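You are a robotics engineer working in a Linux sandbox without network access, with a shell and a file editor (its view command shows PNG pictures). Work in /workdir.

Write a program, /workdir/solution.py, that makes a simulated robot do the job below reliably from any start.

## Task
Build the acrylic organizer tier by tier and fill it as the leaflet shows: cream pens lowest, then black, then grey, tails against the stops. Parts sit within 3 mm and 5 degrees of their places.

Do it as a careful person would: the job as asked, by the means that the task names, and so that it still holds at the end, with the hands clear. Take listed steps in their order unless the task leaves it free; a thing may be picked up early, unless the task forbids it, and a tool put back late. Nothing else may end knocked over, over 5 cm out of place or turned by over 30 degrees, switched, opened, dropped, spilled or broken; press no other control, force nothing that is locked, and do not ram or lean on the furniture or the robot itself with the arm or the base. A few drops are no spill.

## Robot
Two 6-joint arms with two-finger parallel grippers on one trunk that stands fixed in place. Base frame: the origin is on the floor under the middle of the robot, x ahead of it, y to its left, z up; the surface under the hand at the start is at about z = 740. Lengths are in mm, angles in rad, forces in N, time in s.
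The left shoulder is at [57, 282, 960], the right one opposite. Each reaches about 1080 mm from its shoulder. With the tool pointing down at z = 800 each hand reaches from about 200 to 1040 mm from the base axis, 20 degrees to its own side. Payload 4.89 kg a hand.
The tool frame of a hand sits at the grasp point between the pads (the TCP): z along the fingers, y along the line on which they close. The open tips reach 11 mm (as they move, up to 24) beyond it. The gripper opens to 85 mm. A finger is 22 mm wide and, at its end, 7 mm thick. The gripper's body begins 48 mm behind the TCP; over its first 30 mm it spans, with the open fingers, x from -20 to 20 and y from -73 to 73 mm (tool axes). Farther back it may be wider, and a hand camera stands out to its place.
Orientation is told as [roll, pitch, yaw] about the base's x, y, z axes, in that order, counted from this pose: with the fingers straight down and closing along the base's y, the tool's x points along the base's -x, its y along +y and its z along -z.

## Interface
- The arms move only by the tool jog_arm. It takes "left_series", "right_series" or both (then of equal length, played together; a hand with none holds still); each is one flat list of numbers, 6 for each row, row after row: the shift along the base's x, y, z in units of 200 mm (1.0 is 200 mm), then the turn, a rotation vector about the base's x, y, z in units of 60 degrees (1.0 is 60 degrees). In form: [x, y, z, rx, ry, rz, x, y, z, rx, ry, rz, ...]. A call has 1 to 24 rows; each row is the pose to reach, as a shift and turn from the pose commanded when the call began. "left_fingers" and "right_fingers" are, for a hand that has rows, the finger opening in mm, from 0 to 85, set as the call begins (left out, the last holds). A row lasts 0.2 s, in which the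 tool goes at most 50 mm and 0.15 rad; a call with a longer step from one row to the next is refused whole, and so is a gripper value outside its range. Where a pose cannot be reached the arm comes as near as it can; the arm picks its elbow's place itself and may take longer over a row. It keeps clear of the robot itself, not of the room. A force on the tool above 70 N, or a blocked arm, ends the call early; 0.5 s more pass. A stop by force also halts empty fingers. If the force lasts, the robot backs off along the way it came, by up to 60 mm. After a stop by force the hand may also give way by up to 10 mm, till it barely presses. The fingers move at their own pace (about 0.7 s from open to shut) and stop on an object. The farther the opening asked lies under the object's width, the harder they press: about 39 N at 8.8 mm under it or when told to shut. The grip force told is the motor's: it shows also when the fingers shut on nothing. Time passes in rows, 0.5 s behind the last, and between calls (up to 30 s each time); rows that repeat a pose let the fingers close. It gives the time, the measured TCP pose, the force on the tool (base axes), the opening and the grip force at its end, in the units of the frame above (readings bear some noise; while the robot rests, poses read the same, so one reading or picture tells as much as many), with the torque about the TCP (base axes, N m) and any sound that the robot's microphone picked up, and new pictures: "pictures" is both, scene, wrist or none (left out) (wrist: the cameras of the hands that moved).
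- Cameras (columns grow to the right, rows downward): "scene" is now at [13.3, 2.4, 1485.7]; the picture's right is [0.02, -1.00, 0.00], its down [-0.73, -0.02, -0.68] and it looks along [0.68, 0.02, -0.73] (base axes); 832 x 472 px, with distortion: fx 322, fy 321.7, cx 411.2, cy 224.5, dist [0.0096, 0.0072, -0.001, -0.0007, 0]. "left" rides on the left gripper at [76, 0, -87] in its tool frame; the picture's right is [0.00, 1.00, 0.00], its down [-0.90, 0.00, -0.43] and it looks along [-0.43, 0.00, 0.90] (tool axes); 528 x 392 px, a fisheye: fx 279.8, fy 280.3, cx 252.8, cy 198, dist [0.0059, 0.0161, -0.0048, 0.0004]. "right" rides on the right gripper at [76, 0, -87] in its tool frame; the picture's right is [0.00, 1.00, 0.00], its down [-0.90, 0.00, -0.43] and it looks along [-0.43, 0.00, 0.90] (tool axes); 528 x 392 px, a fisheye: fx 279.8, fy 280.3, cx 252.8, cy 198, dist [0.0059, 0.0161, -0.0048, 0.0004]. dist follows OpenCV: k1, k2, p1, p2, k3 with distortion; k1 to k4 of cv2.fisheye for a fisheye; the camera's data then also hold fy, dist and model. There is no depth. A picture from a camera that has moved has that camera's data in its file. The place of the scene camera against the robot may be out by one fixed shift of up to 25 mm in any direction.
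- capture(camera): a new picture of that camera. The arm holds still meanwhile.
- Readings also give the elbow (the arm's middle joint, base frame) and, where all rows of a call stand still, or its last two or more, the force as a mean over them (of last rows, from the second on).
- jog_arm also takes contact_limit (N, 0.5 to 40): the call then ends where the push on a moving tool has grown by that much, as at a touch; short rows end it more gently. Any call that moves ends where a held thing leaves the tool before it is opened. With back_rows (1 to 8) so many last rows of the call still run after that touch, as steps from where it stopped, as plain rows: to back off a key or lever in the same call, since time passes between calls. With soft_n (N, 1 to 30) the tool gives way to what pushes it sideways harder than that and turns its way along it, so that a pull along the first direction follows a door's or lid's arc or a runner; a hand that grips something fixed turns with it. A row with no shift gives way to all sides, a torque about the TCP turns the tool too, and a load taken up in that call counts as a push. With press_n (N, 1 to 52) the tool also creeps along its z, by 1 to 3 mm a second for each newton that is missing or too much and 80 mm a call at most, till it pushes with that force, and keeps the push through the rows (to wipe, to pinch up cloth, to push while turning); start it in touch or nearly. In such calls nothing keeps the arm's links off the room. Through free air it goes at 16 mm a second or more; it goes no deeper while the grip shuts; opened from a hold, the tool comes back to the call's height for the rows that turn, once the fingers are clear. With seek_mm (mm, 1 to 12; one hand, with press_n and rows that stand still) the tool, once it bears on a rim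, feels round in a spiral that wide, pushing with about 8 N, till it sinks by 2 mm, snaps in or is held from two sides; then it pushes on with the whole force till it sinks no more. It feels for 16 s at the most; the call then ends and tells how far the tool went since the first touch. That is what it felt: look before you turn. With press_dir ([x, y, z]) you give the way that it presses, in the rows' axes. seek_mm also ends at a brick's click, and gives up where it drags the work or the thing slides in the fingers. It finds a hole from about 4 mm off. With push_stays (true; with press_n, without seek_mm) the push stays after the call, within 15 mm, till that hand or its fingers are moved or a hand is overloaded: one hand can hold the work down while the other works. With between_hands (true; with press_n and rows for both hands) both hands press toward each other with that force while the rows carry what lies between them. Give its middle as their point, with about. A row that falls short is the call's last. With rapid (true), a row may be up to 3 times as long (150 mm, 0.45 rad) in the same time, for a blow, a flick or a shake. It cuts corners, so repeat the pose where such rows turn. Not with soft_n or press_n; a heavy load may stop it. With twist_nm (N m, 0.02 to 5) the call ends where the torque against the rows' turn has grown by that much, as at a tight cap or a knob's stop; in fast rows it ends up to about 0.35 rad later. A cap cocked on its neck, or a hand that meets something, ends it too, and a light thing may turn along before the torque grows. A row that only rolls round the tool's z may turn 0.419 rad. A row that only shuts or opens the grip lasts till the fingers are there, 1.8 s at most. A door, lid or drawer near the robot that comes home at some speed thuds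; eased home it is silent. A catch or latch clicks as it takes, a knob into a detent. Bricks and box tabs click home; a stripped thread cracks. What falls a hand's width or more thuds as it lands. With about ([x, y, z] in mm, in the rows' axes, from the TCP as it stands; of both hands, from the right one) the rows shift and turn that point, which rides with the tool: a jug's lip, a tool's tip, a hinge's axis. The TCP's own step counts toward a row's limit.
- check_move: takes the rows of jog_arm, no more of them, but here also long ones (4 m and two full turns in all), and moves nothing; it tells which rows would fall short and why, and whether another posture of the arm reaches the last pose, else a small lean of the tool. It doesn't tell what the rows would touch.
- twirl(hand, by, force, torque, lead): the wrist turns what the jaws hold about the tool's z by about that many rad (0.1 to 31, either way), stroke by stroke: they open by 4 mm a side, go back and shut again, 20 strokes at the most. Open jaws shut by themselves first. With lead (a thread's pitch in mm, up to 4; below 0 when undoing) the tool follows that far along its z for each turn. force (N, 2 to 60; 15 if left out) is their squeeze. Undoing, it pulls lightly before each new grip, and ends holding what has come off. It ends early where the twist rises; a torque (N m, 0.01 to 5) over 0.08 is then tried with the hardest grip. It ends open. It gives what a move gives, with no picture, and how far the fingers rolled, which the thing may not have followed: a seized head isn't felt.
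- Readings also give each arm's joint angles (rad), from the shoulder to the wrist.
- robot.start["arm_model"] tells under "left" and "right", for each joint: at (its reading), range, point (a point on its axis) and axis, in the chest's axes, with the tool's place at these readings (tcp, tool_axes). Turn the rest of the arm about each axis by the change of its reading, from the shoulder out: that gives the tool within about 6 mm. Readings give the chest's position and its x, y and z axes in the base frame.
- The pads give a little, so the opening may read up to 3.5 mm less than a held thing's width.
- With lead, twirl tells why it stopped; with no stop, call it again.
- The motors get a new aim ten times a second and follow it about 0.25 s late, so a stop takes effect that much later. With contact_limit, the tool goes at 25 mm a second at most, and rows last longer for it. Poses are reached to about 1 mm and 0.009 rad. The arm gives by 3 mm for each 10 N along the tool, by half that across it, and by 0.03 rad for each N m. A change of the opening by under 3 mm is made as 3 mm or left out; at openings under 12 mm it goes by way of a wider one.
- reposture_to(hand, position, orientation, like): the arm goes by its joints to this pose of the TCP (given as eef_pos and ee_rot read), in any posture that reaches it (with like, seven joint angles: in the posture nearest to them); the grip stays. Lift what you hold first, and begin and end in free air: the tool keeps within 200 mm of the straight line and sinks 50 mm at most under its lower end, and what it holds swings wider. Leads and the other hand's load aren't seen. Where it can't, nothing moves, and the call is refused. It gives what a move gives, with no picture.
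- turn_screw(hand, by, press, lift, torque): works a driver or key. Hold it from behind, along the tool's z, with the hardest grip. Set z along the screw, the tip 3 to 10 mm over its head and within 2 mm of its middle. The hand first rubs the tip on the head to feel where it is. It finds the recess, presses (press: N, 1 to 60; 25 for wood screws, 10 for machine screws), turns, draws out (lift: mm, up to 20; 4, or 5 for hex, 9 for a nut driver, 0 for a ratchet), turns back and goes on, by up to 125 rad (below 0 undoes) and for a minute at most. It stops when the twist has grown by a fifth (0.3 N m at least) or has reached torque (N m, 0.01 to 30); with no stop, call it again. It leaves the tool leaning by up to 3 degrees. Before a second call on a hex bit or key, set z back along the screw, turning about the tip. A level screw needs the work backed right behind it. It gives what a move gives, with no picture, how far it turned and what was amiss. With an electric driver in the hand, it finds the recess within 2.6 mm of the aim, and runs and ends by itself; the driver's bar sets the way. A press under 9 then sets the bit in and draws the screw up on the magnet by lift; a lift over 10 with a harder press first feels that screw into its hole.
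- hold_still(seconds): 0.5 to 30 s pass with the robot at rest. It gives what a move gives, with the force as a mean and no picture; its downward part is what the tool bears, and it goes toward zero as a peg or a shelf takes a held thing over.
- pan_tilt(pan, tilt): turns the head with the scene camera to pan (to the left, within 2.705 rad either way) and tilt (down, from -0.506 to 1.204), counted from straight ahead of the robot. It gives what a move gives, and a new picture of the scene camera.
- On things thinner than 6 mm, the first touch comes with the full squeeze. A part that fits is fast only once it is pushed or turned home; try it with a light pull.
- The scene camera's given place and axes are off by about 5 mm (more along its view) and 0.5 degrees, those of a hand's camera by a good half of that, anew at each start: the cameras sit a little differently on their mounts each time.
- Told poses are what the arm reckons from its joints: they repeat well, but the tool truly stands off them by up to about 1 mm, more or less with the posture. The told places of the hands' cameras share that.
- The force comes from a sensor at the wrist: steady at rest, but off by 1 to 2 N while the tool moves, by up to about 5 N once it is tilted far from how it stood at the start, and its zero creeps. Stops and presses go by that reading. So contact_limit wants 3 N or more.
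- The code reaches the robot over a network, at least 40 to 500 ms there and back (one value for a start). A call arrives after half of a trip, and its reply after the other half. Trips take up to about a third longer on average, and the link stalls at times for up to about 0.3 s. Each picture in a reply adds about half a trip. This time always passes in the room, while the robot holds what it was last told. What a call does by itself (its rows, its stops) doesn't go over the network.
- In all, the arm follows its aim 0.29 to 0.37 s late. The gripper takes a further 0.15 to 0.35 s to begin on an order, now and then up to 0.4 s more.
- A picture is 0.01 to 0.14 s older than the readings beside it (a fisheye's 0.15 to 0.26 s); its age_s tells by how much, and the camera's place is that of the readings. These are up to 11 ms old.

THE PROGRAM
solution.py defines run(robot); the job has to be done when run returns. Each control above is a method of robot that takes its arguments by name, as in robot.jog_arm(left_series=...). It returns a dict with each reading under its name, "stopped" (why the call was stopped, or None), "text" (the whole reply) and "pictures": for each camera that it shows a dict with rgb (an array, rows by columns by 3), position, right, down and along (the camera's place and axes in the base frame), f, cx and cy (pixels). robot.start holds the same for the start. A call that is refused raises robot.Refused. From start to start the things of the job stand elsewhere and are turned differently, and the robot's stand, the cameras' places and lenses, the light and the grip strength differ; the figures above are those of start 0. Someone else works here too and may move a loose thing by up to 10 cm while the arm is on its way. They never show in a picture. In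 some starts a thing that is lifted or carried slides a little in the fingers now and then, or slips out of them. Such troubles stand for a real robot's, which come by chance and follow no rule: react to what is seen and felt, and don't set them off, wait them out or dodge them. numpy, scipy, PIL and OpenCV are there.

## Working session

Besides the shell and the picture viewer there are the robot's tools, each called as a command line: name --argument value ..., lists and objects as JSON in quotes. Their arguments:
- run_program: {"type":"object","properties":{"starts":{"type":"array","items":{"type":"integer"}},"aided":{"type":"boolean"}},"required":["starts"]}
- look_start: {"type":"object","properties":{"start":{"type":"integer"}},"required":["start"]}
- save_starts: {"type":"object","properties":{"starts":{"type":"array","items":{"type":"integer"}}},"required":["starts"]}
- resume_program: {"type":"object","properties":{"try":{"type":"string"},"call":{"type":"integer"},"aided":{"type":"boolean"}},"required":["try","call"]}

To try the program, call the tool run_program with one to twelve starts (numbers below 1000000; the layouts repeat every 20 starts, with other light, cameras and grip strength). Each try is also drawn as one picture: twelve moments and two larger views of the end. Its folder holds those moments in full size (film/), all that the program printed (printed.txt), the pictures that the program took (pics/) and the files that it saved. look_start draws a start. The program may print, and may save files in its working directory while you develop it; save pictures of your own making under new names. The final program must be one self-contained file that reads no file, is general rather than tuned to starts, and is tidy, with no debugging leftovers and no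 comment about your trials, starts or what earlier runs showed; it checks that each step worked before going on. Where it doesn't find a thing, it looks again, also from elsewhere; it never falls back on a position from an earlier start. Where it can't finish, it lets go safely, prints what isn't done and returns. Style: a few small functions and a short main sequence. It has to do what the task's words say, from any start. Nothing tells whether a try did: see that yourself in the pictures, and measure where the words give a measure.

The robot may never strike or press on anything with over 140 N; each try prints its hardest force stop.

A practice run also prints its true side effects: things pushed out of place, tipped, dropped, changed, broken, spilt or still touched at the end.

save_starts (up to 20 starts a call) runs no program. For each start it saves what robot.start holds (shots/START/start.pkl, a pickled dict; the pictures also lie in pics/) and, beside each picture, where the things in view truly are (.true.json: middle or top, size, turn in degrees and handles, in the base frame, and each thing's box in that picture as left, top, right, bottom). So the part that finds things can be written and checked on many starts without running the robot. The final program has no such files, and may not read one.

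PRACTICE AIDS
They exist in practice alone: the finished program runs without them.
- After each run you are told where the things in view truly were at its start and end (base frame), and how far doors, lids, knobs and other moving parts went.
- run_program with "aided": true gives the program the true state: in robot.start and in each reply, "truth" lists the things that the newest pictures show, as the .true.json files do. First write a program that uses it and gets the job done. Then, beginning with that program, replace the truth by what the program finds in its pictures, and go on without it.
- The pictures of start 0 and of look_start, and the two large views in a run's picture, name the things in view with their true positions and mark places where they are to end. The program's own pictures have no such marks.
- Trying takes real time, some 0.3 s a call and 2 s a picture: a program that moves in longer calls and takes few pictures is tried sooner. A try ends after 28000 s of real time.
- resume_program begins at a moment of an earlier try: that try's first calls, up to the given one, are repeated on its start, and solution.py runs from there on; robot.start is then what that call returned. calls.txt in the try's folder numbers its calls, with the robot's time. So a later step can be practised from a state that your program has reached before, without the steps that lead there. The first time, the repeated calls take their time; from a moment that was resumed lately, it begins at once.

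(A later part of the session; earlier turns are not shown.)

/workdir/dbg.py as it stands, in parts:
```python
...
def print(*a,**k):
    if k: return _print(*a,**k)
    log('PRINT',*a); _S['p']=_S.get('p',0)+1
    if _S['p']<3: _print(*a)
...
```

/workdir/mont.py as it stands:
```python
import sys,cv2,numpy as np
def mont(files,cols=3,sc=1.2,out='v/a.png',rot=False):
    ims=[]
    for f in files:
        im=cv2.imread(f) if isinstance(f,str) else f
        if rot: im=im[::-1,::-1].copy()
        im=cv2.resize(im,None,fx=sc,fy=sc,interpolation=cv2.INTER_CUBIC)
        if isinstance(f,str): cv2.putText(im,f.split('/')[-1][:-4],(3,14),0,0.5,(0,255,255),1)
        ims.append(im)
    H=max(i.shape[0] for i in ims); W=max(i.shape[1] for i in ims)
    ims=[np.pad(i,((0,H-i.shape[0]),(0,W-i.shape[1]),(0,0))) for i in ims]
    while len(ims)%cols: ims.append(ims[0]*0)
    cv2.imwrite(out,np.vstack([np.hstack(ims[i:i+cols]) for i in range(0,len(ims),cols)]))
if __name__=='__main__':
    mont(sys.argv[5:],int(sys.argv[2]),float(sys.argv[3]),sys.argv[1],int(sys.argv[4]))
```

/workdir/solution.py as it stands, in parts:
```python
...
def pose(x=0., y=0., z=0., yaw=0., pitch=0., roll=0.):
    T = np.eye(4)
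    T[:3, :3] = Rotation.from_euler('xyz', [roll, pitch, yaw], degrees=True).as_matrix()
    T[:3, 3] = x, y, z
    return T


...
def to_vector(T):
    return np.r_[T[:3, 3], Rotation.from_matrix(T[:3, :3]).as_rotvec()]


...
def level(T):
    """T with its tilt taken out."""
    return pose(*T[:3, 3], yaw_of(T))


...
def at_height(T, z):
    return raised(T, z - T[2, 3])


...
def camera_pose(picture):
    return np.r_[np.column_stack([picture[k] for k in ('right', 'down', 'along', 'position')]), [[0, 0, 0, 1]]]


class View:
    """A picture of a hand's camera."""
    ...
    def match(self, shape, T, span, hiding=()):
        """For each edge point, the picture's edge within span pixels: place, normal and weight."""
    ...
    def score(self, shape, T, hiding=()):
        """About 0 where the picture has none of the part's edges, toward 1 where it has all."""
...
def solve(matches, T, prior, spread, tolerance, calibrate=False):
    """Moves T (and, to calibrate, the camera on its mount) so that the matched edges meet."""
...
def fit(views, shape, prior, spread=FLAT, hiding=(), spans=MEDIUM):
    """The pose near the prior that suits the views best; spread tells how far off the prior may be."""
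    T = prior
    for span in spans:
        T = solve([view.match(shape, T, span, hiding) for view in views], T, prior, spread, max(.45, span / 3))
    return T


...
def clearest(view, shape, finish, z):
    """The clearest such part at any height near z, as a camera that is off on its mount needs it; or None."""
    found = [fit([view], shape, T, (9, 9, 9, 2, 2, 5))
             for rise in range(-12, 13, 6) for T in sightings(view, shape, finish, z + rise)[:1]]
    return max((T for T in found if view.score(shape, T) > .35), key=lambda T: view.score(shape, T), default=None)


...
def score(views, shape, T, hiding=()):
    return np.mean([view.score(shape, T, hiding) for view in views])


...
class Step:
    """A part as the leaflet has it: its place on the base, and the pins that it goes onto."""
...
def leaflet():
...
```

```bash
cd /workdir && cat > lastv.py <<'E'
import sys,glob,cv2,numpy as np
from mont import mont
fs=[]
for d in sorted(glob.glob(f'runs/{sys.argv[1]}_*'))[int(sys.argv[2]):int(sys.argv[3])]:
    p=sorted(glob.glob(d+'/pics/*.png'),key=lambda f:int(f.split('/')[-1].split('_')[0]))
    for f in p[-2:]:
        im=cv2.imread(f)[0:330,70:460].copy()
        im=cv2.resize(im,None,fx=1.25,fy=1.25,interpolation=cv2.INTER_CUBIC)
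        cv2.putText(im,d[-4:]+' '+f.split('/')[-1][:-4],(3,14),0,0.5,(0,255,255),1)
        fs.append(im)
mont(fs,4,1,out=sys.argv[4])
E
python3 lastv.py 023 0 6 v/a.png; python3 lastv.py 023 6 12 v/b.png
```

```text
(no output)
```

View /workdir/v/a.png

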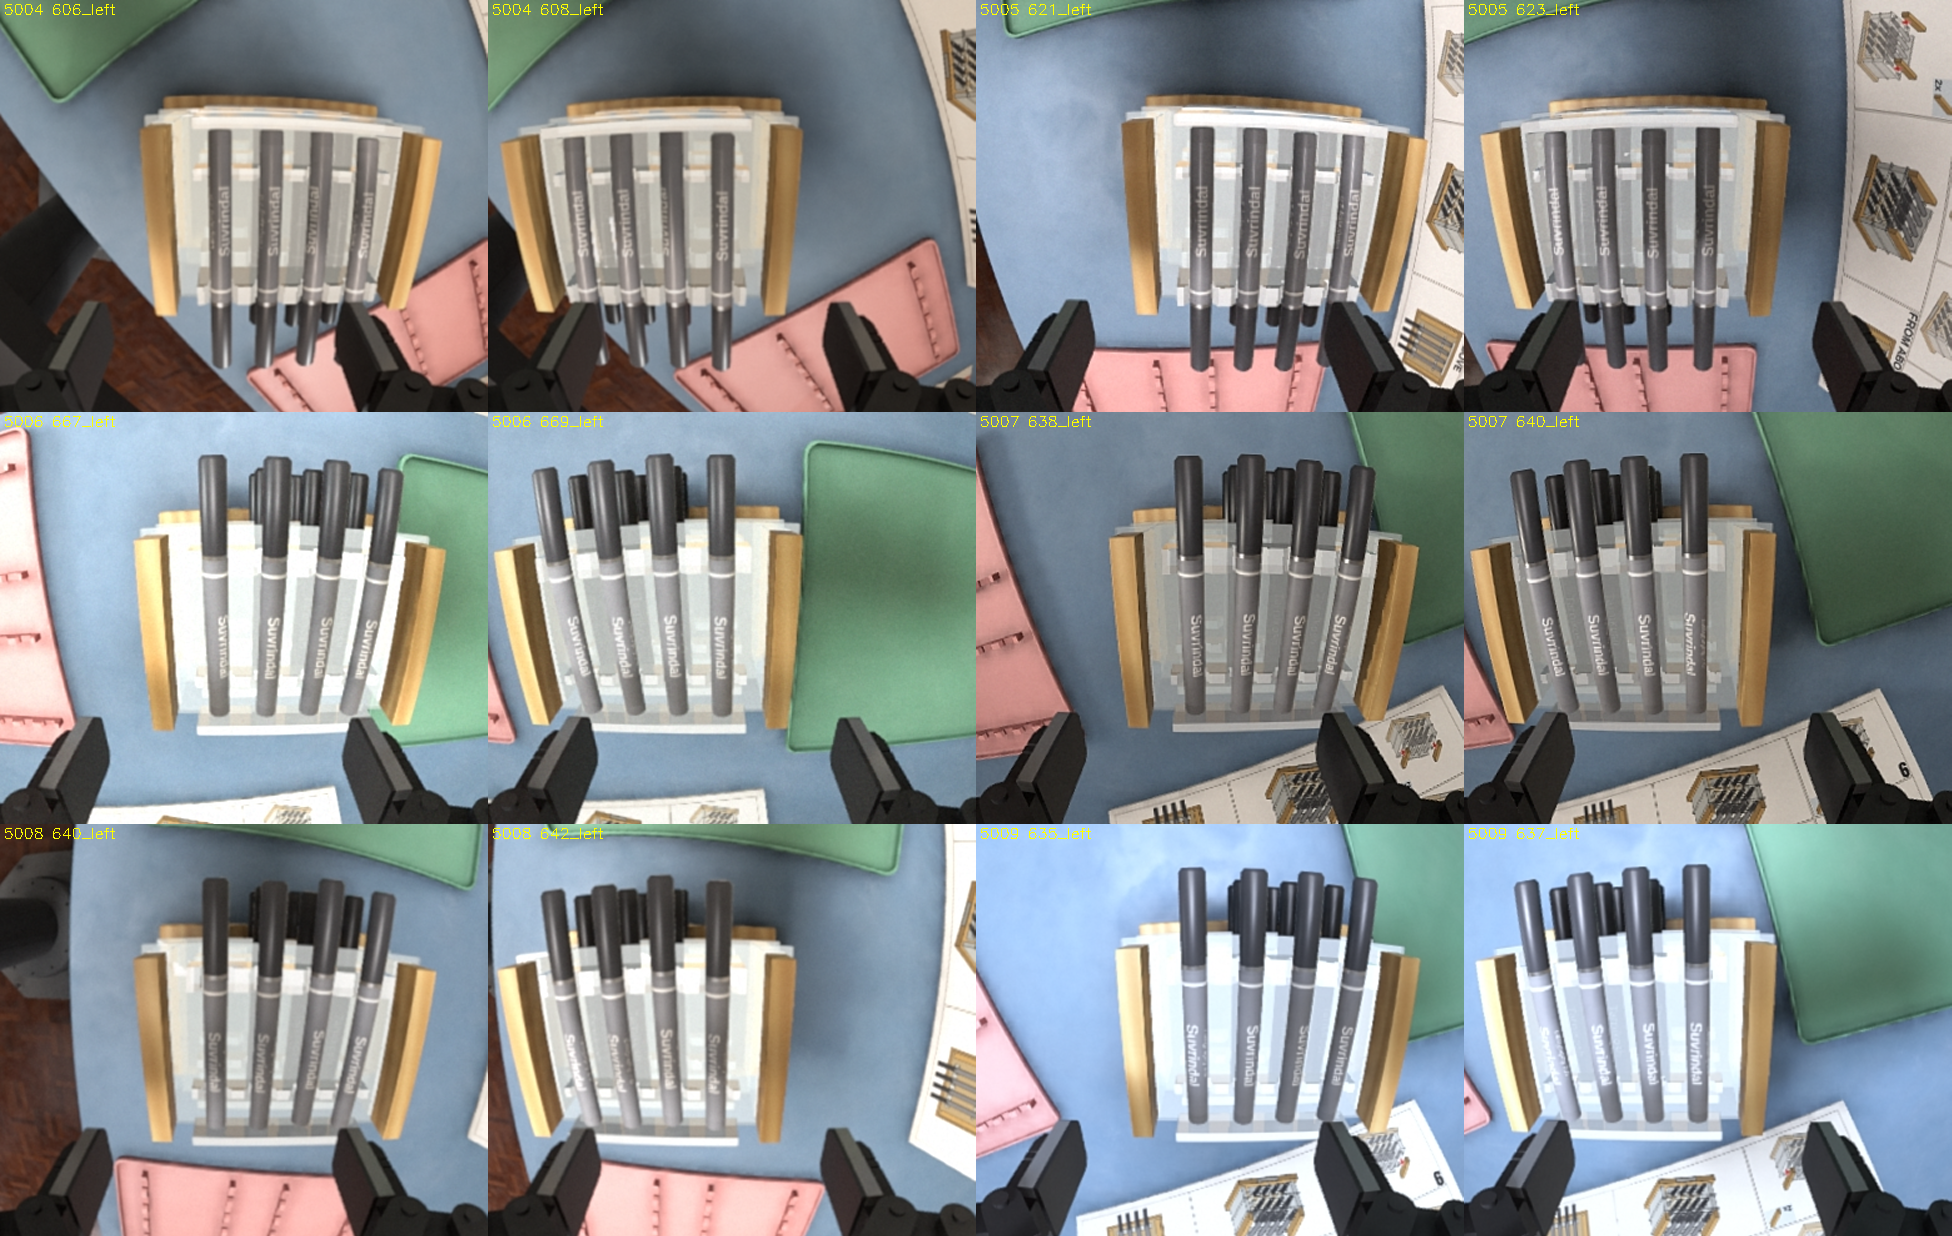

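View /workdir/v/b.png

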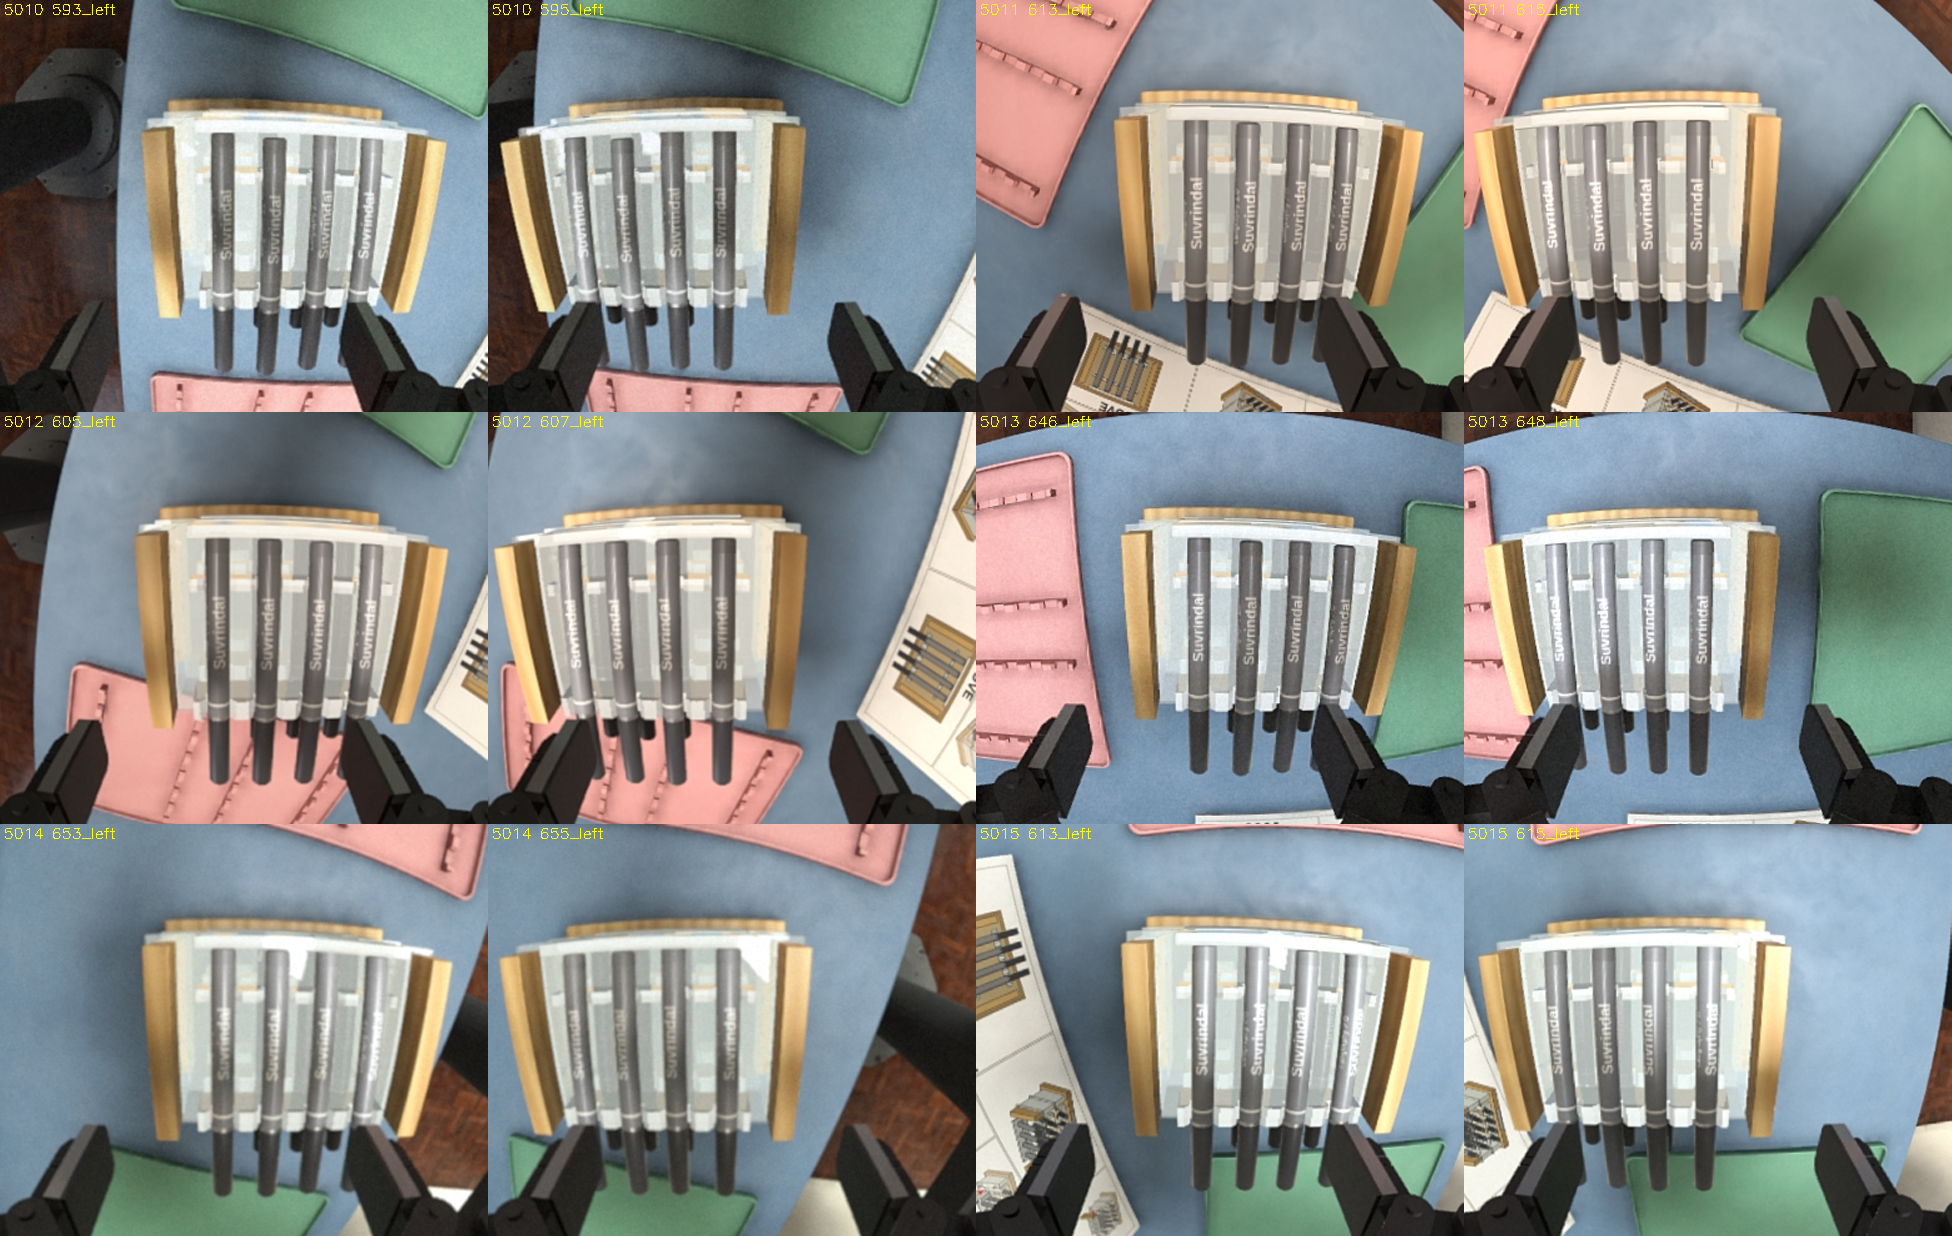

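```bash
cd /workdir && cat runs/023_start5010/pics/593_left.json; echo; head -50 runs/023_start5010/calls.txt | tr '\n' ';'; echo; ls runs/023_start5010/pics/*.png | head -24 | xargs -n1 basename | tr '\n' ' '; ls; cat mk.sh; cat summ.py; nproc
```

```text
{"position": [432.1, 125.3, 1024.1], "right": [0.9902, 0.1395, -0.0017], "down": [0.1272, -0.897, 0.4233], "along": [0.0576, -0.4194, -0.9059], "f": 279.8, "cx": 252.8, "cy": 198.0, "fy": 280.3, "dist": [0.0059, 0.0161, -0.0048, 0.0004], "model": "fisheye", "age_s": 0.161}
1 1.8 s jog_arm;2 4.5 s jog_arm;3 4.6 s capture;4 20.1 s jog_arm;5 20.2 s capture;6 24.5 s jog_arm;7 24.6 s capture;8 26.4 s jog_arm;9 26.5 s capture;10 30.7 s jog_arm;11 30.9 s capture;12 61.9 s jog_arm;13 65.2 s jog_arm;14 69.3 s jog_arm;15 69.4 s capture;16 73.6 s jog_arm;17 73.8 s capture;18 75.6 s jog_arm;19 75.7 s capture;20 79.9 s jog_arm;21 80.0 s capture;22 113.4 s jog_arm;23 113.5 s capture;24 118.8 s jog_arm;25 118.9 s capture;26 126.0 s jog_arm;27 126.1 s capture;28 127.7 s jog_arm;29 127.9 s capture;30 130.9 s jog_arm;31 131.1 s capture;32 135.2 s jog_arm;33 137.1 s jog_arm;34 137.2 s capture;35 138.5 s jog_arm;36 141.0 s jog_arm;37 142.3 s jog_arm;38 142.5 s capture;39 144.3 s jog_arm;40 145.4 s jog_arm;41 148.9 s jog_arm;42 150.5 s jog_arm;43 150.6 s capture;44 151.8 s jog_arm;45 155.6 s jog_arm;46 157.1 s jog_arm;47 158.8 s jog_arm;48 160.6 s jog_arm;49 162.3 s jog_arm;50 162.4 s capture;
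000_left.png 000_right.png 000_scene.png 003_left.png 006_left.png 008_left.png 011_left.png 013_left.png 019_right.png 021_right.png 024_right.png 026_right.png 029_right.png 031_right.png 034_right.png 036_right.png 038_right.png 042_right.png 047_right.png 053_right.png 061_right.png 063_right.png 066_right.png 068_right.png c1.py
c2.py
curves.pkl
d1.py
dbg.py
drop.py
ed.py
g1.py
g2.pkl
g2.py
geo.py
inhand.pkl
lastv.py
lg.sh
lib.py
mk.sh
mont.py
mot.py
o1.py
o10.py
o11.py
o12.py
o13.py
o14.py
o15.py
o16.py
o17.py
o18.py
o19.py
o2.py
o3.py
o4.py
o5.py
o6.py
o7.py
o8.py
o9.py
off.py
p1.py
p2.py
p3.py
p4.py
p5.py
p6.py
pc.pkl
pens.pkl
pics
proto.py
q1.py
q2.py
q3.py
q4.py
q5.py
q6.py
q7.py
q8.py
q9.py
runs
rv.py
shots
smoke.py
solution.py
src
src_012
src_014
src_018
src_023
st.py
start0
summ.py
t1.py
t2.py
t3.py
tdrag.py
v
#!/bin/sh
cd /workdir
if [ "$1" = final ]; then cat src/[a-z]_*.py > solution.py; else cat src/[a-z]_*.py dbg.py $1 > solution.py; fi
python3 -c "import ast;ast.parse(open('solution.py').read())" && wc -l solution.py
import sys,glob,re
NOM={'pen':0,'riser':24.5,'pen rest':12,'rail':0}
for d in sorted(glob.glob('runs/%s_*'%sys.argv[1])):
    try: L=open(d+'/log.txt').read().split('\n')
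    except Exception as e: print(d,'no log'); continue
    steps=[l for l in L if ' STEP ' in l]; print('==',d[5:],'installs',len(steps),[l[5:] for l in L if 'END real' in l]); cur=''; n=0
    for l in L:
        m=re.search(r'STEP (\d+) \w+ (.*) real',l)
        if m: cur,name=m.group(1),m.group(2)
        out=None
        if 'inhand' in l and cur:
            m=re.search(r'px (\S+) true \[\(\[(.*?)\], (\d+)\)',l)
            if m:
                x,y,z=map(float,m.group(2).split(',')); t=int(m.group(3))
                if abs(z-NOM[name])>2.1 or abs(y)>2.3 or (2.5<t<79) or 86<t and name=='pen' and 0: out='slide %s px %s true %s tilt %d'%(name,m.group(1),(x,y,round(z-NOM[name],1)),t)
        elif '!!!' in l or 'TRUTH' in l and cur=='' or 'DBGERR' in l or 'Error' in l or 'PRINT St' in l or 'NOTE' in l: out=' '.join(l[10:].split())[:int(sys.argv[2]) if len(sys.argv)>2 else 110]
        elif ' seat ' in l and not l.endswith(('stops 0','stops 1')): out=l[10:].strip()
        if out and 'TRUTH' not in out:
            n+=1
            if n<14: print('  ',l[:4],'s'+cur,out)
    nd=sum('Not done' in l for l in L)
    if nd: print('   NOT DONE',nd)
    for l in L:
        if 'FINAL' in l:
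            bad=[]
            for n,x,y,z,a,t in re.findall(r'(\w+)\((\S+?),(\S+?),(\S+?);(\S+?),(\S+?)\)',l):
                x,y,z,a,t=map(float,(x,y,z,a,t))
                if n in('sign','tech','call'): e=(min(abs(x-k) for k in(-39,-13,13,39)),abs(y+19.6),abs(z-{'sign':36,'tech':78,'call':120}[n]),abs(t-82))
                elif n=='rise': e=(abs(abs(x)-70),abs(y),min(abs(z-43),abs(z-85)),t)
                elif n=='rest': e=(abs(x),abs(y),min(abs(z-69),abs(z-111)),t)
                else: continue
                if max(e)>2.1: bad.append((n,x,y,z,a,t))
            print('   final off:',bad[:6])
2
```

```bash
cd /workdir && cat > meas.py <<'E'
"""offline: measure all parts from the last survey of every tier"""
import sys,glob,json,cv2,numpy as np,importlib.util
from multiprocessing import Pool
cv2.setNumThreads(1)
spec=importlib.util.spec_from_file_location('S','src_023_solution.py'); S=importlib.util.module_from_spec(spec); sys.modules['S']=S; spec.loader.exec_module(S)
from numpy.linalg import inv,norm
class H:
    def __init__(s):
        s.bracket=np.eye(4); s.bracket[:3,:3]=np.array([[0,1,0],[-.9043,0,-.4269],[-.4269,0,.9043]]).T; s.bracket[:3,3]=76,0,-87
        s.correction=np.eye(4); s.gap=85
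def meta(f): return json.load(open(f[:-3]+'json'))
def load(f,h):
    p=meta(f); p['rgb']=cv2.imread(f)[...,::-1].copy(); return S.View(p,h)
def one(d):
    out=[]
    fs=sorted([f for f in glob.glob(d+'/pics/*.png') if '/000_' not in f],key=lambda f:int(f.split('/')[-1].split('_')[0]))
    hands={'left':H(),'right':H()}; side=lambda f:f[:-4].split('_')[-1]
    tool=[S.camera_pose(meta(f))@inv(hands['left'].bracket) for f in fs]
    for sd,h in hands.items():
        idx=[i for i,f in enumerate(fs) if side(f)==sd]
        k=next(k for k in range(len(idx)) if all(abs(tool[idx[k+j]][2,3]-z)<4 for j,z in enumerate((870,910,835,870))))
        views=[load(fs[i],h) for i in idx[k:k+4]]
        seen=[S.clearest(v,S.BASE,'wood',740) for v in views]
        matches=[v.match(S.BASE,T,1.5) for v,T in zip(views,seen)]
        T=prior=S.at_height(S.level(seen[0]),740)
        for tol in (30,8,2,.7,.5,.45):
            T=S.solve(matches,T,prior,S.FLAT,tol,calibrate=True)
            if tol<8: matches=[v.match(S.BASE,T,2) for v in views]
        base=T
    pairs={}
    for i in range(len(fs)-1):
        if side(fs[i])==side(fs[i+1]):
            v=S.to_vector(inv(tool[i])@tool[i+1])
            if abs(abs(v[1])-70)<2.5 and norm(v[[0,2]])<2.5 and norm(v[3:])<.03:
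                z=tool[i][2,3]; pairs[0 if z<875 else 1 if z<917 else 2]=i
    steps=S.leaflet()
    for tier,i in sorted(pairs.items()):
        views=[load(fs[j],hands[side(fs[j])]) for j in (i,i+1)]
        deck=S.Step(S.BASE,'wood',np.eye(4)) if tier==0 else steps[7*tier-1]
        parts=steps[7*tier:7*tier+6]
        st=lambda but=None:[(s.shape,base@s.place) for s in parts if s is not but]
        T=S.fit(views,deck.shape,base@deck.place,S.FLAT,st(),(10,7,*S.MEDIUM)); base=T@inv(deck.place)
        line=f'{d[-4:]} t{tier} {fs[i].split("/")[-1][:-4]:10s}'
        for s in parts:
            place=base@s.place; others=st(s)+[(deck.shape,T)]
            starts=[place@S.pose(y=y) for y in (1,-1,-3,-7)] if s.shape is S.PEN else [place]
            fits=[S.fit(views,s.shape,a,(4,4,3,2,.01 if s.shape is S.PEN else 2,3),others,sp) for a in starts for sp in (S.NARROW,S.MEDIUM)]
            P=max(fits,key=lambda P:S.score(views,s.shape,P,others)); v=S.to_vector(inv(place)@P)
            line+=' |%4.1f %4.1f %4.1f %3.1f'%(*v[:3],np.degrees(norm(v[3:])))
        out.append(line)
    return '\n'.join(out)
if __name__=='__main__':
    with Pool(2) as p:
        for r in p.imap(one,sorted(glob.glob(f'runs/{sys.argv[1]}*'))): print(r,flush=True)
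E
cp solution.py src_023_solution.py; time python3 meas.py 023
```

```text
5004 t0 206_left   |-0.1  0.7  0.8 0.3 |-0.4  0.8  0.7 0.4 |-0.5  0.7  0.9 0.5 | 0.3  1.0  1.1 0.8 |-0.2 -0.5  0.1 0.2 | 0.1  0.1  0.9 0.3
5004 t1 402_left   | 0.4  0.6 -0.4 0.3 | 0.1  0.7 -0.1 0.2 |-0.3  0.1 -0.0 0.1 | 0.6  0.7  0.2 0.5 | 0.0 -0.6 -0.1 0.2 | 0.5  0.9  0.6 0.6
5004 t2 606_left   | 0.1  0.8  0.2 0.4 | 0.1  0.9  0.4 0.2 |-0.2  0.9  0.6 0.1 |-0.4 -0.1  0.8 0.6 |-0.5 -0.4  0.3 0.9 |-0.6  0.5  1.2 0.9
5005 t0 208_left   |-0.0  0.7  0.6 0.2 |-0.5  1.1  0.2 0.9 |-0.6  1.2  0.0 0.7 | 0.7  1.3  0.2 0.6 |-0.1  0.3  0.3 0.4 | 0.4  0.2 -0.4 0.3
5005 t1 430_left   | 0.0  0.9  0.2 0.6 |-0.2  0.8  0.2 0.2 |-0.2  1.0 -0.3 0.9 | 0.1  1.0 -0.2 0.7 | 0.0 -0.2  0.6 0.5 | 0.5 -0.8 -0.6 0.5
5005 t2 621_left   | 0.0  0.8  0.7 0.7 |-0.2  1.1  0.5 0.6 |-0.6  0.6  0.3 0.6 | 0.0  1.2  0.8 0.3 | 0.4  0.9  1.0 0.8 | 0.3  1.2  0.2 0.5
5006 t0 247_left   |-0.5  1.3  0.6 0.5 |-0.6  1.3  0.2 0.8 |-0.5  1.1  0.0 1.0 | 0.4  1.1  0.3 1.4 |-0.2  0.3  0.4 0.2 |-0.4 -0.3  0.5 0.3
5006 t1 444_left   |-0.3  0.4  0.1 0.1 |-0.3  1.0  0.0 0.1 |-0.3  1.1 -0.1 0.0 | 0.5  0.2  0.1 0.3 | 0.4 -0.2  0.1 0.4 | 0.4 -0.9 -0.3 0.4
5006 t2 667_left   | 0.2  1.7  0.5 0.2 |-0.3 -0.1  0.4 0.4 |-0.6  0.8 -0.0 0.0 | 0.5 -0.3 -0.0 0.2 | 0.8 -0.6  0.9 1.0 | 0.7 -0.5 -0.4 0.8
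5007 t0 240_left   |-0.2  1.6  0.9 0.2 |-0.4  0.8  0.7 0.1 |-0.6  1.3  0.4 0.1 | 0.0  1.1  0.3 0.3 |-0.1 -0.1  0.6 0.7 |-0.1 -0.5  0.0 0.8
5007 t1 442_left   | 0.5  1.0 -0.2 0.1 | 0.0  1.2 -0.3 0.1 |-0.4  0.6 -0.4 0.1 | 0.8  1.0 -0.5 0.1 | 0.2  0.1 -0.4 0.3 | 0.8 -0.9 -0.8 0.7
5007 t2 638_left   | 0.5  1.0  0.2 0.0 |-0.1  1.0  0.1 0.1 |-0.5  0.4 -0.1 0.1 | 0.1  1.1 -0.3 0.2 | 0.5 -0.6  0.3 0.8 | 0.8 -0.9 -0.5 0.9
5008 t0 240_left   | 0.1  0.9  0.5 0.6 |-0.5  0.9  1.1 0.1 |-0.4  1.1  0.5 1.2 |-0.4  1.1  1.2 0.2 |-0.2 -0.2  0.2 0.4 |-0.3  0.6  0.6 0.8
5008 t1 440_left   |-0.1  0.8 -0.2 1.3 | 0.1  1.0 -0.1 1.8 |-0.4  0.7  0.2 1.3 | 0.5  0.8  1.3 1.6 | 0.6 -0.7  0.7 0.5 | 0.6  0.8  1.3 1.0
5008 t2 640_left   | 0.4  1.4  0.1 0.4 | 0.1 -1.3  0.1 0.1 |-0.1  1.5 -0.1 0.2 |-0.4  1.1 -0.4 0.3 |-0.1  0.1  0.2 1.1 | 0.8  0.7 -0.5 0.9
5009 t0 244_left   | 0.1  0.2  0.7 0.4 | 0.0  0.8  0.5 0.5 |-0.5  0.6  0.3 0.2 | 0.0  1.7  0.3 0.2 | 0.2  0.2  0.4 0.3 | 0.3 -0.5 -0.1 0.5
5009 t1 440_left   | 0.5  1.5  0.0 0.1 |-0.3  1.1  0.1 0.2 |-0.4  1.6 -0.2 0.2 | 0.3  1.0 -0.2 0.2 | 0.4  0.2  0.1 0.4 | 0.9 -0.8 -0.3 0.7
5009 t2 635_left   | 0.6  0.7  0.5 0.0 | 0.5  0.1  0.4 0.1 |-0.3  0.4  0.6 0.1 | 0.3  0.5  0.5 0.2 | 0.8 -1.1  0.5 0.5 | 0.4 -0.7  0.3 0.9
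5010 t0 207_left   |-0.1  0.9  0.3 1.0 |-0.3  0.7  0.9 0.1 |-0.6  1.0  0.8 0.6 | 0.0  1.1  1.3 1.7 | 0.2 -0.4  0.3 0.3 | 0.1  0.4  0.9 0.1
5010 t1 403_left   | 0.4  1.0 -0.1 1.0 | 0.4  0.9  0.2 0.7 | 0.4  0.9  0.2 0.6 |-0.2  0.8  0.2 0.9 | 0.1 -0.8  0.4 0.8 | 0.0  0.3  0.5 0.4
5010 t2 593_left   | 0.2  0.8 -0.0 0.6 | 0.1 -1.3  0.1 0.3 |-0.0  0.9  0.3 0.1 | 0.2  1.1  0.1 0.6 |-0.2 -0.3 -0.1 0.4 | 0.4  1.2  0.6 0.6
5011 t0 210_left   |-0.5  1.3  0.2 0.5 |-0.4  1.3  0.4 0.4 |-0.5  1.4 -0.3 1.1 | 0.0  1.2  0.6 0.8 |-0.0 -0.3 -0.2 0.4 | 0.1  0.6  0.4 0.4
5011 t1 421_left   | 0.3  1.1 -0.2 0.9 |-0.0  1.1 -0.4 1.3 |-0.3  0.2  0.2 1.0 |-0.4  0.4  0.4 0.9 | 0.6 -0.4  0.0 0.5 | 0.4  0.3  0.8 0.4
5011 t2 613_left   |-0.1  1.2 -0.4 1.0 |-0.4  0.6 -0.2 0.6 |-0.6  1.1 -0.4 0.7 |-0.5  1.2 -0.2 0.6 |-0.1 -0.9 -0.4 0.4 | 0.1  0.7  0.2 0.4
5012 t0 211_left   |-0.0  1.3  0.6 0.9 |-0.1  1.1  0.6 0.9 |-0.7  1.1  0.6 0.9 | 0.0  1.2  1.3 1.4 | 0.4  0.9  0.8 0.8 |-0.4 -0.3  0.6 0.6
5012 t1 415_left   | 0.6  1.2  0.7 0.3 | 0.3  1.1  0.2 0.4 |-0.6  1.2  0.2 0.5 | 0.6  1.2 -0.1 1.0 | 0.3  0.9  0.3 0.5 | 0.7  0.2  0.4 0.2
5012 t2 605_left   | 0.5  1.0  0.9 0.1 |-0.4  1.0  0.7 0.6 |-0.6  0.9  0.5 0.6 | 0.4  1.0  0.6 0.5 | 0.2  1.5  0.6 0.7 | 0.5  0.8  0.8 0.8
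5013 t0 220_left   |-0.1  1.2  0.9 1.1 |-0.3  1.1  0.9 1.0 |-0.6  1.2  0.8 1.5 |-0.1  1.1  0.8 1.3 |-0.2  0.0  0.3 0.5 |-0.6  0.7  1.2 0.6
5013 t1 448_left   |-0.5  1.2 -0.6 1.2 |-0.2  1.0 -0.1 0.7 |-0.4  1.1 -0.2 0.7 |-0.1  1.1 -0.0 0.5 |-0.4 -0.1 -0.4 0.3 | 0.2  1.0  0.3 0.4
5013 t2 646_left   | 0.1  1.1  0.2 1.1 | 0.6  0.1  0.4 0.8 | 0.6  1.1  0.4 1.1 |-0.4  0.8  0.6 0.7 | 0.0  0.7  0.3 0.2 |-0.4  1.7  0.8 0.4
5014 t0 237_left   |-0.4  1.4 -0.8 0.5 |-0.3  1.2 -0.6 1.2 |-0.3  1.2 -0.2 1.6 | 0.4  1.3  0.8 1.2 | 0.2  0.0 -1.1 0.7 | 0.2  0.7  1.3 0.2
5014 t1 457_left   | 0.2  0.9 -1.7 0.2 | 0.0  1.0 -1.3 1.2 |-0.3  1.1 -0.8 1.4 |-0.2  1.1  0.3 0.9 | 0.0 -0.1 -1.5 0.5 |-0.4  0.2  1.2 0.9
5014 t2 653_left   | 0.1  1.0 -0.7 1.0 | 0.5  0.9 -0.4 1.0 |-0.3  1.1 -0.6 1.6 | 0.4  1.1  0.5 1.3 | 0.6  0.4 -0.7 0.7 | 0.7  0.7  1.3 1.4
5015 t0 209_left   |-0.8  1.1  0.2 0.3 | 0.2  1.2 -0.4 0.7 |-0.3  1.2 -0.5 0.6 | 0.5  1.5 -0.6 1.2 |-0.4 -0.4 -0.3 0.6 |-0.1  0.1 -0.8 0.6
5015 t1 416_left   | 0.4  1.3 -0.8 0.7 | 0.4  1.3 -1.1 0.7 | 0.6  1.2 -0.9 0.8 | 0.5  1.1 -0.6 0.2 |-0.8 -0.5 -0.4 0.5 |-0.0  0.3 -0.6 0.5
5015 t2 613_left   | 0.3  1.2 -0.4 0.9 | 0.3  1.2 -0.8 1.0 |-0.3  1.1 -0.8 0.7 | 0.7  1.2 -0.8 1.1 |-0.4 -0.5 -0.2 0.8 | 0.5  0.1 -0.4 0.7
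real	5m47.227s
user	11m2.431s
sys	0m0.721s
```

```bash
cd /workdir && cat > seq.py <<'E'
import sys,glob,cv2,json,numpy as np
from mont import mont
d,a,b=sys.argv[1],int(sys.argv[2]),int(sys.argv[3])
fs=sorted([f for f in glob.glob(f'runs/{d}/pics/*.png') if a<=int(f.split('/')[-1].split('_')[0])<=b],key=lambda f:int(f.split('/')[-1].split('_')[0]))
mont(fs,int(sys.argv[4]) if len(sys.argv)>4 else 4,float(sys.argv[5]) if len(sys.argv)>5 else .8)
print([f.split('/')[-1][:-4] for f in fs])
E
python3 seq.py 023_start5010 436 492 5 .7; cat dbg.py
```

```text
['436_right', '438_right', '440_right', '443_right', '447_right', '452_right', '459_right', '462_right', '464_right', '466_right', '469_right', '473_right', '478_right', '486_right', '488_right', '490_right', '492_right']


# ======================= debug wrapper =======================
import pickle as _pk, time as _tm, functools as _ft, traceback as _tb
_LOG=open('log.txt','w'); _S={'n':0,'clock':0,'views':[],'known':{},'t0':_tm.time(),'on':False,'stops':0,'truth':None}
def fmt(T): return None if T is None else ' '.join('%.1f'%x for x in np.r_[T[:3,3], Rotation.from_matrix(T[:3,:3]).as_euler('xyz',degrees=True)])
def log(*a): print('%4d %5.0f'%(_S['n'],_S['clock']),*a,file=_LOG,flush=True)
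class _Robot:
    def __init__(s,r): s.r=r; s.start=r.start; s.Refused=r.Refused; s.watch(r.start.get('truth')); _S['on']=True
    def watch(s,truth):
        for t in truth or []:
            k=_S['known'].setdefault(t['name'],[])
            if not any(norm(np.subtract(t['centre'],c))<3.5 for c in k):
                k.append(t['centre'])
                if _S['on']: log('      TRUTH',t['name'],t['centre'],t['yaw'],t['tilt'])
    def __getattr__(s,name):
        def call(**kw):
            rep=getattr(s.r,name)(**kw); _S['n']+=1; _S['clock']=rep.get('clock',_S['clock'])
            if name=='capture': s.watch(rep.get('truth')); _S['truth']=rep.get('truth')
            side='left' if 'left_series' in kw else 'right'
            if rep.get('stopped'): _S['stops']+=1
            if rep.get('stopped') and (_S['stops']<3 or 'as much as was asked' not in rep['stopped']): log('   STOP','touch' if 'as much as was asked' in rep['stopped'] else '!!!'+rep['stopped'][:140],rep.get(side+'_eef_pos'),rep.get(side+'_finger_gap'),rep.get(side+'_ft_force'))
            if 'out of reach' in rep.get('text',''): log('   NOTE reach',rep['text'][:200].replace('\n',' '))
            for k in rep:
                if 'out of reach' in k or 'sound' in k or 'heard' in k: log('   NOTE',k,rep[k])
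            return rep
        return call
def _wrap(cls,name,after):
    f=getattr(cls,name)
    def g(self,*a,**k):
        r=f(self,*a,**k)
        try: after(self,r,*a,**k)
        except Exception: log('DBGERR',_tb.format_exc()[-300:])
        return r
    setattr(cls,name,g)
def _look(h,v):
    _S['last']=v; v.id=len(_S['views']); _S['views'].append(dict(side=h.side,gap=h.gap,correction=h.correction,bracket=h.bracket,call=_S['n'],told=v.told,truth=_S['truth'])); _pk.dump(_S['views'],open('views.pkl','wb'))
_wrap(Hand,'look',_look)
_wrap(Job,'find_base',lambda j,r:log('BASE',fmt(j.base)))
_wrap(Job,'calibrate',lambda j,r,h:log('CALIB',h.side,fmt(j.base),'|',fmt(h.correction)))
def _sv(j,r):
    d,*p=j.top_tier(); log('  survey',j.hand.side[0],'v',[v.id for v in j.views],fmt(j.base),[round(v.score(d.shape,j.base@d.place,j.standing(p)),2) for v in j.views])
_wrap(Job,'survey',_sv)
def _sr(j,r,step):
    if r and step is not j.built[-1]: return
    shape=step.shape; place,others=j.base@step.place,j.standing(j.top_tier(),but=step)
    T=max([fit(j.views,shape,place@pose(y=y),(4,4,3,2,.01 if shape is PEN else 2,3),others,sp) for sp in (NARROW,MEDIUM) for y in ((1,-3,-7) if shape is PEN else (0,))],key=lambda P:score(j.views,shape,P,others))
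    log('  sits' if r else '  !!!SITS NOT',j.steps.index(step),step.shape.name,fmt(inv(place)@T),[round(v.score(step.shape,T,others),2) for v in j.views])
_wrap(Job,'sits_right',_sr)
_wrap(Job,'loose_parts',lambda j,r,v,step:log('  loose v',v.id,j.hand.side[0],[(int(T[0,3]),int(T[1,3]),int(T[2,3]),round(v.score(s,T),2)) for s,T in r]))
_wrap(Job,'stray_parts',lambda j,r,v,step:log('  stray v',v.id,j.hand.side[0],[(s.name,*np.rint(T[:3,3]).astype(int).tolist(),round(tilt_of(T)),round(v.score(s,T),2)) for s,T in r]))
_wrap(Job,'hand_over',lambda j,r,b,g:log('  hand_over' if r is not None else '  !!!HAND OVER FAILED',[(fmt(h.at),h.gap) for h in j.hands],fmt(j.load and j.load.held)))
_un=unevenness
def unevenness(v,T):
    r=_un(v,T); log('  uneven v',v.id,round(r,3),fmt(T)); return r
_tri=triangulate
def triangulate(views,shape,T):
    P=_tri(views,shape,T); log('  tri v',[v.id for v in views],fmt(P),[round(v.score(shape,P),2) for v in views]); return P
_wrap(Job,'inspect',lambda j,r,shape,f,g,goals:r is None and log('  !!!REJECT',fmt(g)))
_wrap(Job,'pick',lambda j,r,shape,T,G:log('  pick' if j.load else '  !!!PICK FAILED',j.hand.side[0],j.hand.gap,fmt(j.load and j.load.held)))
def _bm(j,r):
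    view=_S['last']
    W=view.tool@j.load.held
    tr=[t for t in _S['truth'] or [] if norm(np.subtract(t['centre'],W[:3,3]))<35 and t['centre'][2]>W[2,3]-14]
    log('  inhand v',view.id,'px 0 true',[(np.round(apply(inv(W),np.array(t['centre'],float)),1).tolist(),t['tilt']) for t in tr])
    d,*p=j.top_tier(); T,h=j.base@d.place,j.standing(p)+[(j.load.shape,W)]; log('  hover' if not r else '  !!!BASE MOVED',len(view.outline(d.shape,T,h)[0]),round(view.score(d.shape,fit([view],d.shape,T,FLAT,h,(3,2,1.5)),h),2),j.load.shape.name)
_wrap(Job,'base_has_moved',_bm)
_wrap(Job,'seat',lambda j,r,step,turn:log('  seat' if r else '  !!!SEAT FAILED',fmt(inv(j.base@step.place@turn)@j.hand.at@j.load.held),j.hand.gap,'stops',_S['stops']))
_wrap(Job,'slide',lambda j,r:log('  slide',r,'z',j.hand.at[2,3]))
_wrap(Job,'set_down',lambda j,r,T:log('  set_down',fmt(T)))
_wrap(Job,'free_spot',lambda j,r,v,sh,T:log('  free_spot v',v.id,fmt(r)))
_inst=Job.install
def _install(j,step):
    _S['stops']=0; log('STEP',j.steps.index(step),step.finish,step.shape.name,'real %d'%(_tm.time()-_S['t0'])); return _inst(j,step)
Job.install=_install
_print=print
def print(*a,**k):
    if k: return _print(*a,**k)
    log('PRINT',*a); _S['p']=_S.get('p',0)+1
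    if _S['p']<3: _print(*a)
def _final(robot):
    tr=robot.capture(camera='scene').get('truth')
    if not tr: return
    b=[t for t in tr if t['name']=='organizer base'][0]; B=pose(*b['centre'][:2],740,b['yaw']); o=[]
    for t in tr:
        q=apply(inv(B),np.array(t['centre'],float)); o.append((round(q[2]),t['name'].split()[-1 if 'acr' in t['name'] else 0][:4],round(q[0],1),round(q[1],1),round(wrap(t['yaw']-b['yaw'])),t['tilt']))
    log('FINAL',' '.join('%s(%.1f,%.1f,%d;%d,%d)'%(n,x,y,z,a,t) for z,n,x,y,a,t in sorted(o)))
_run=run
def run(robot):
    try: _run(_Robot(robot))
    except Exception: log(_tb.format_exc()); _print('CRASH see log')
    try: _final(robot)
    except Exception: log('DBGERR',_tb.format_exc()[-300:])
    log('END real %d'%(_tm.time()-_S['t0']))
```

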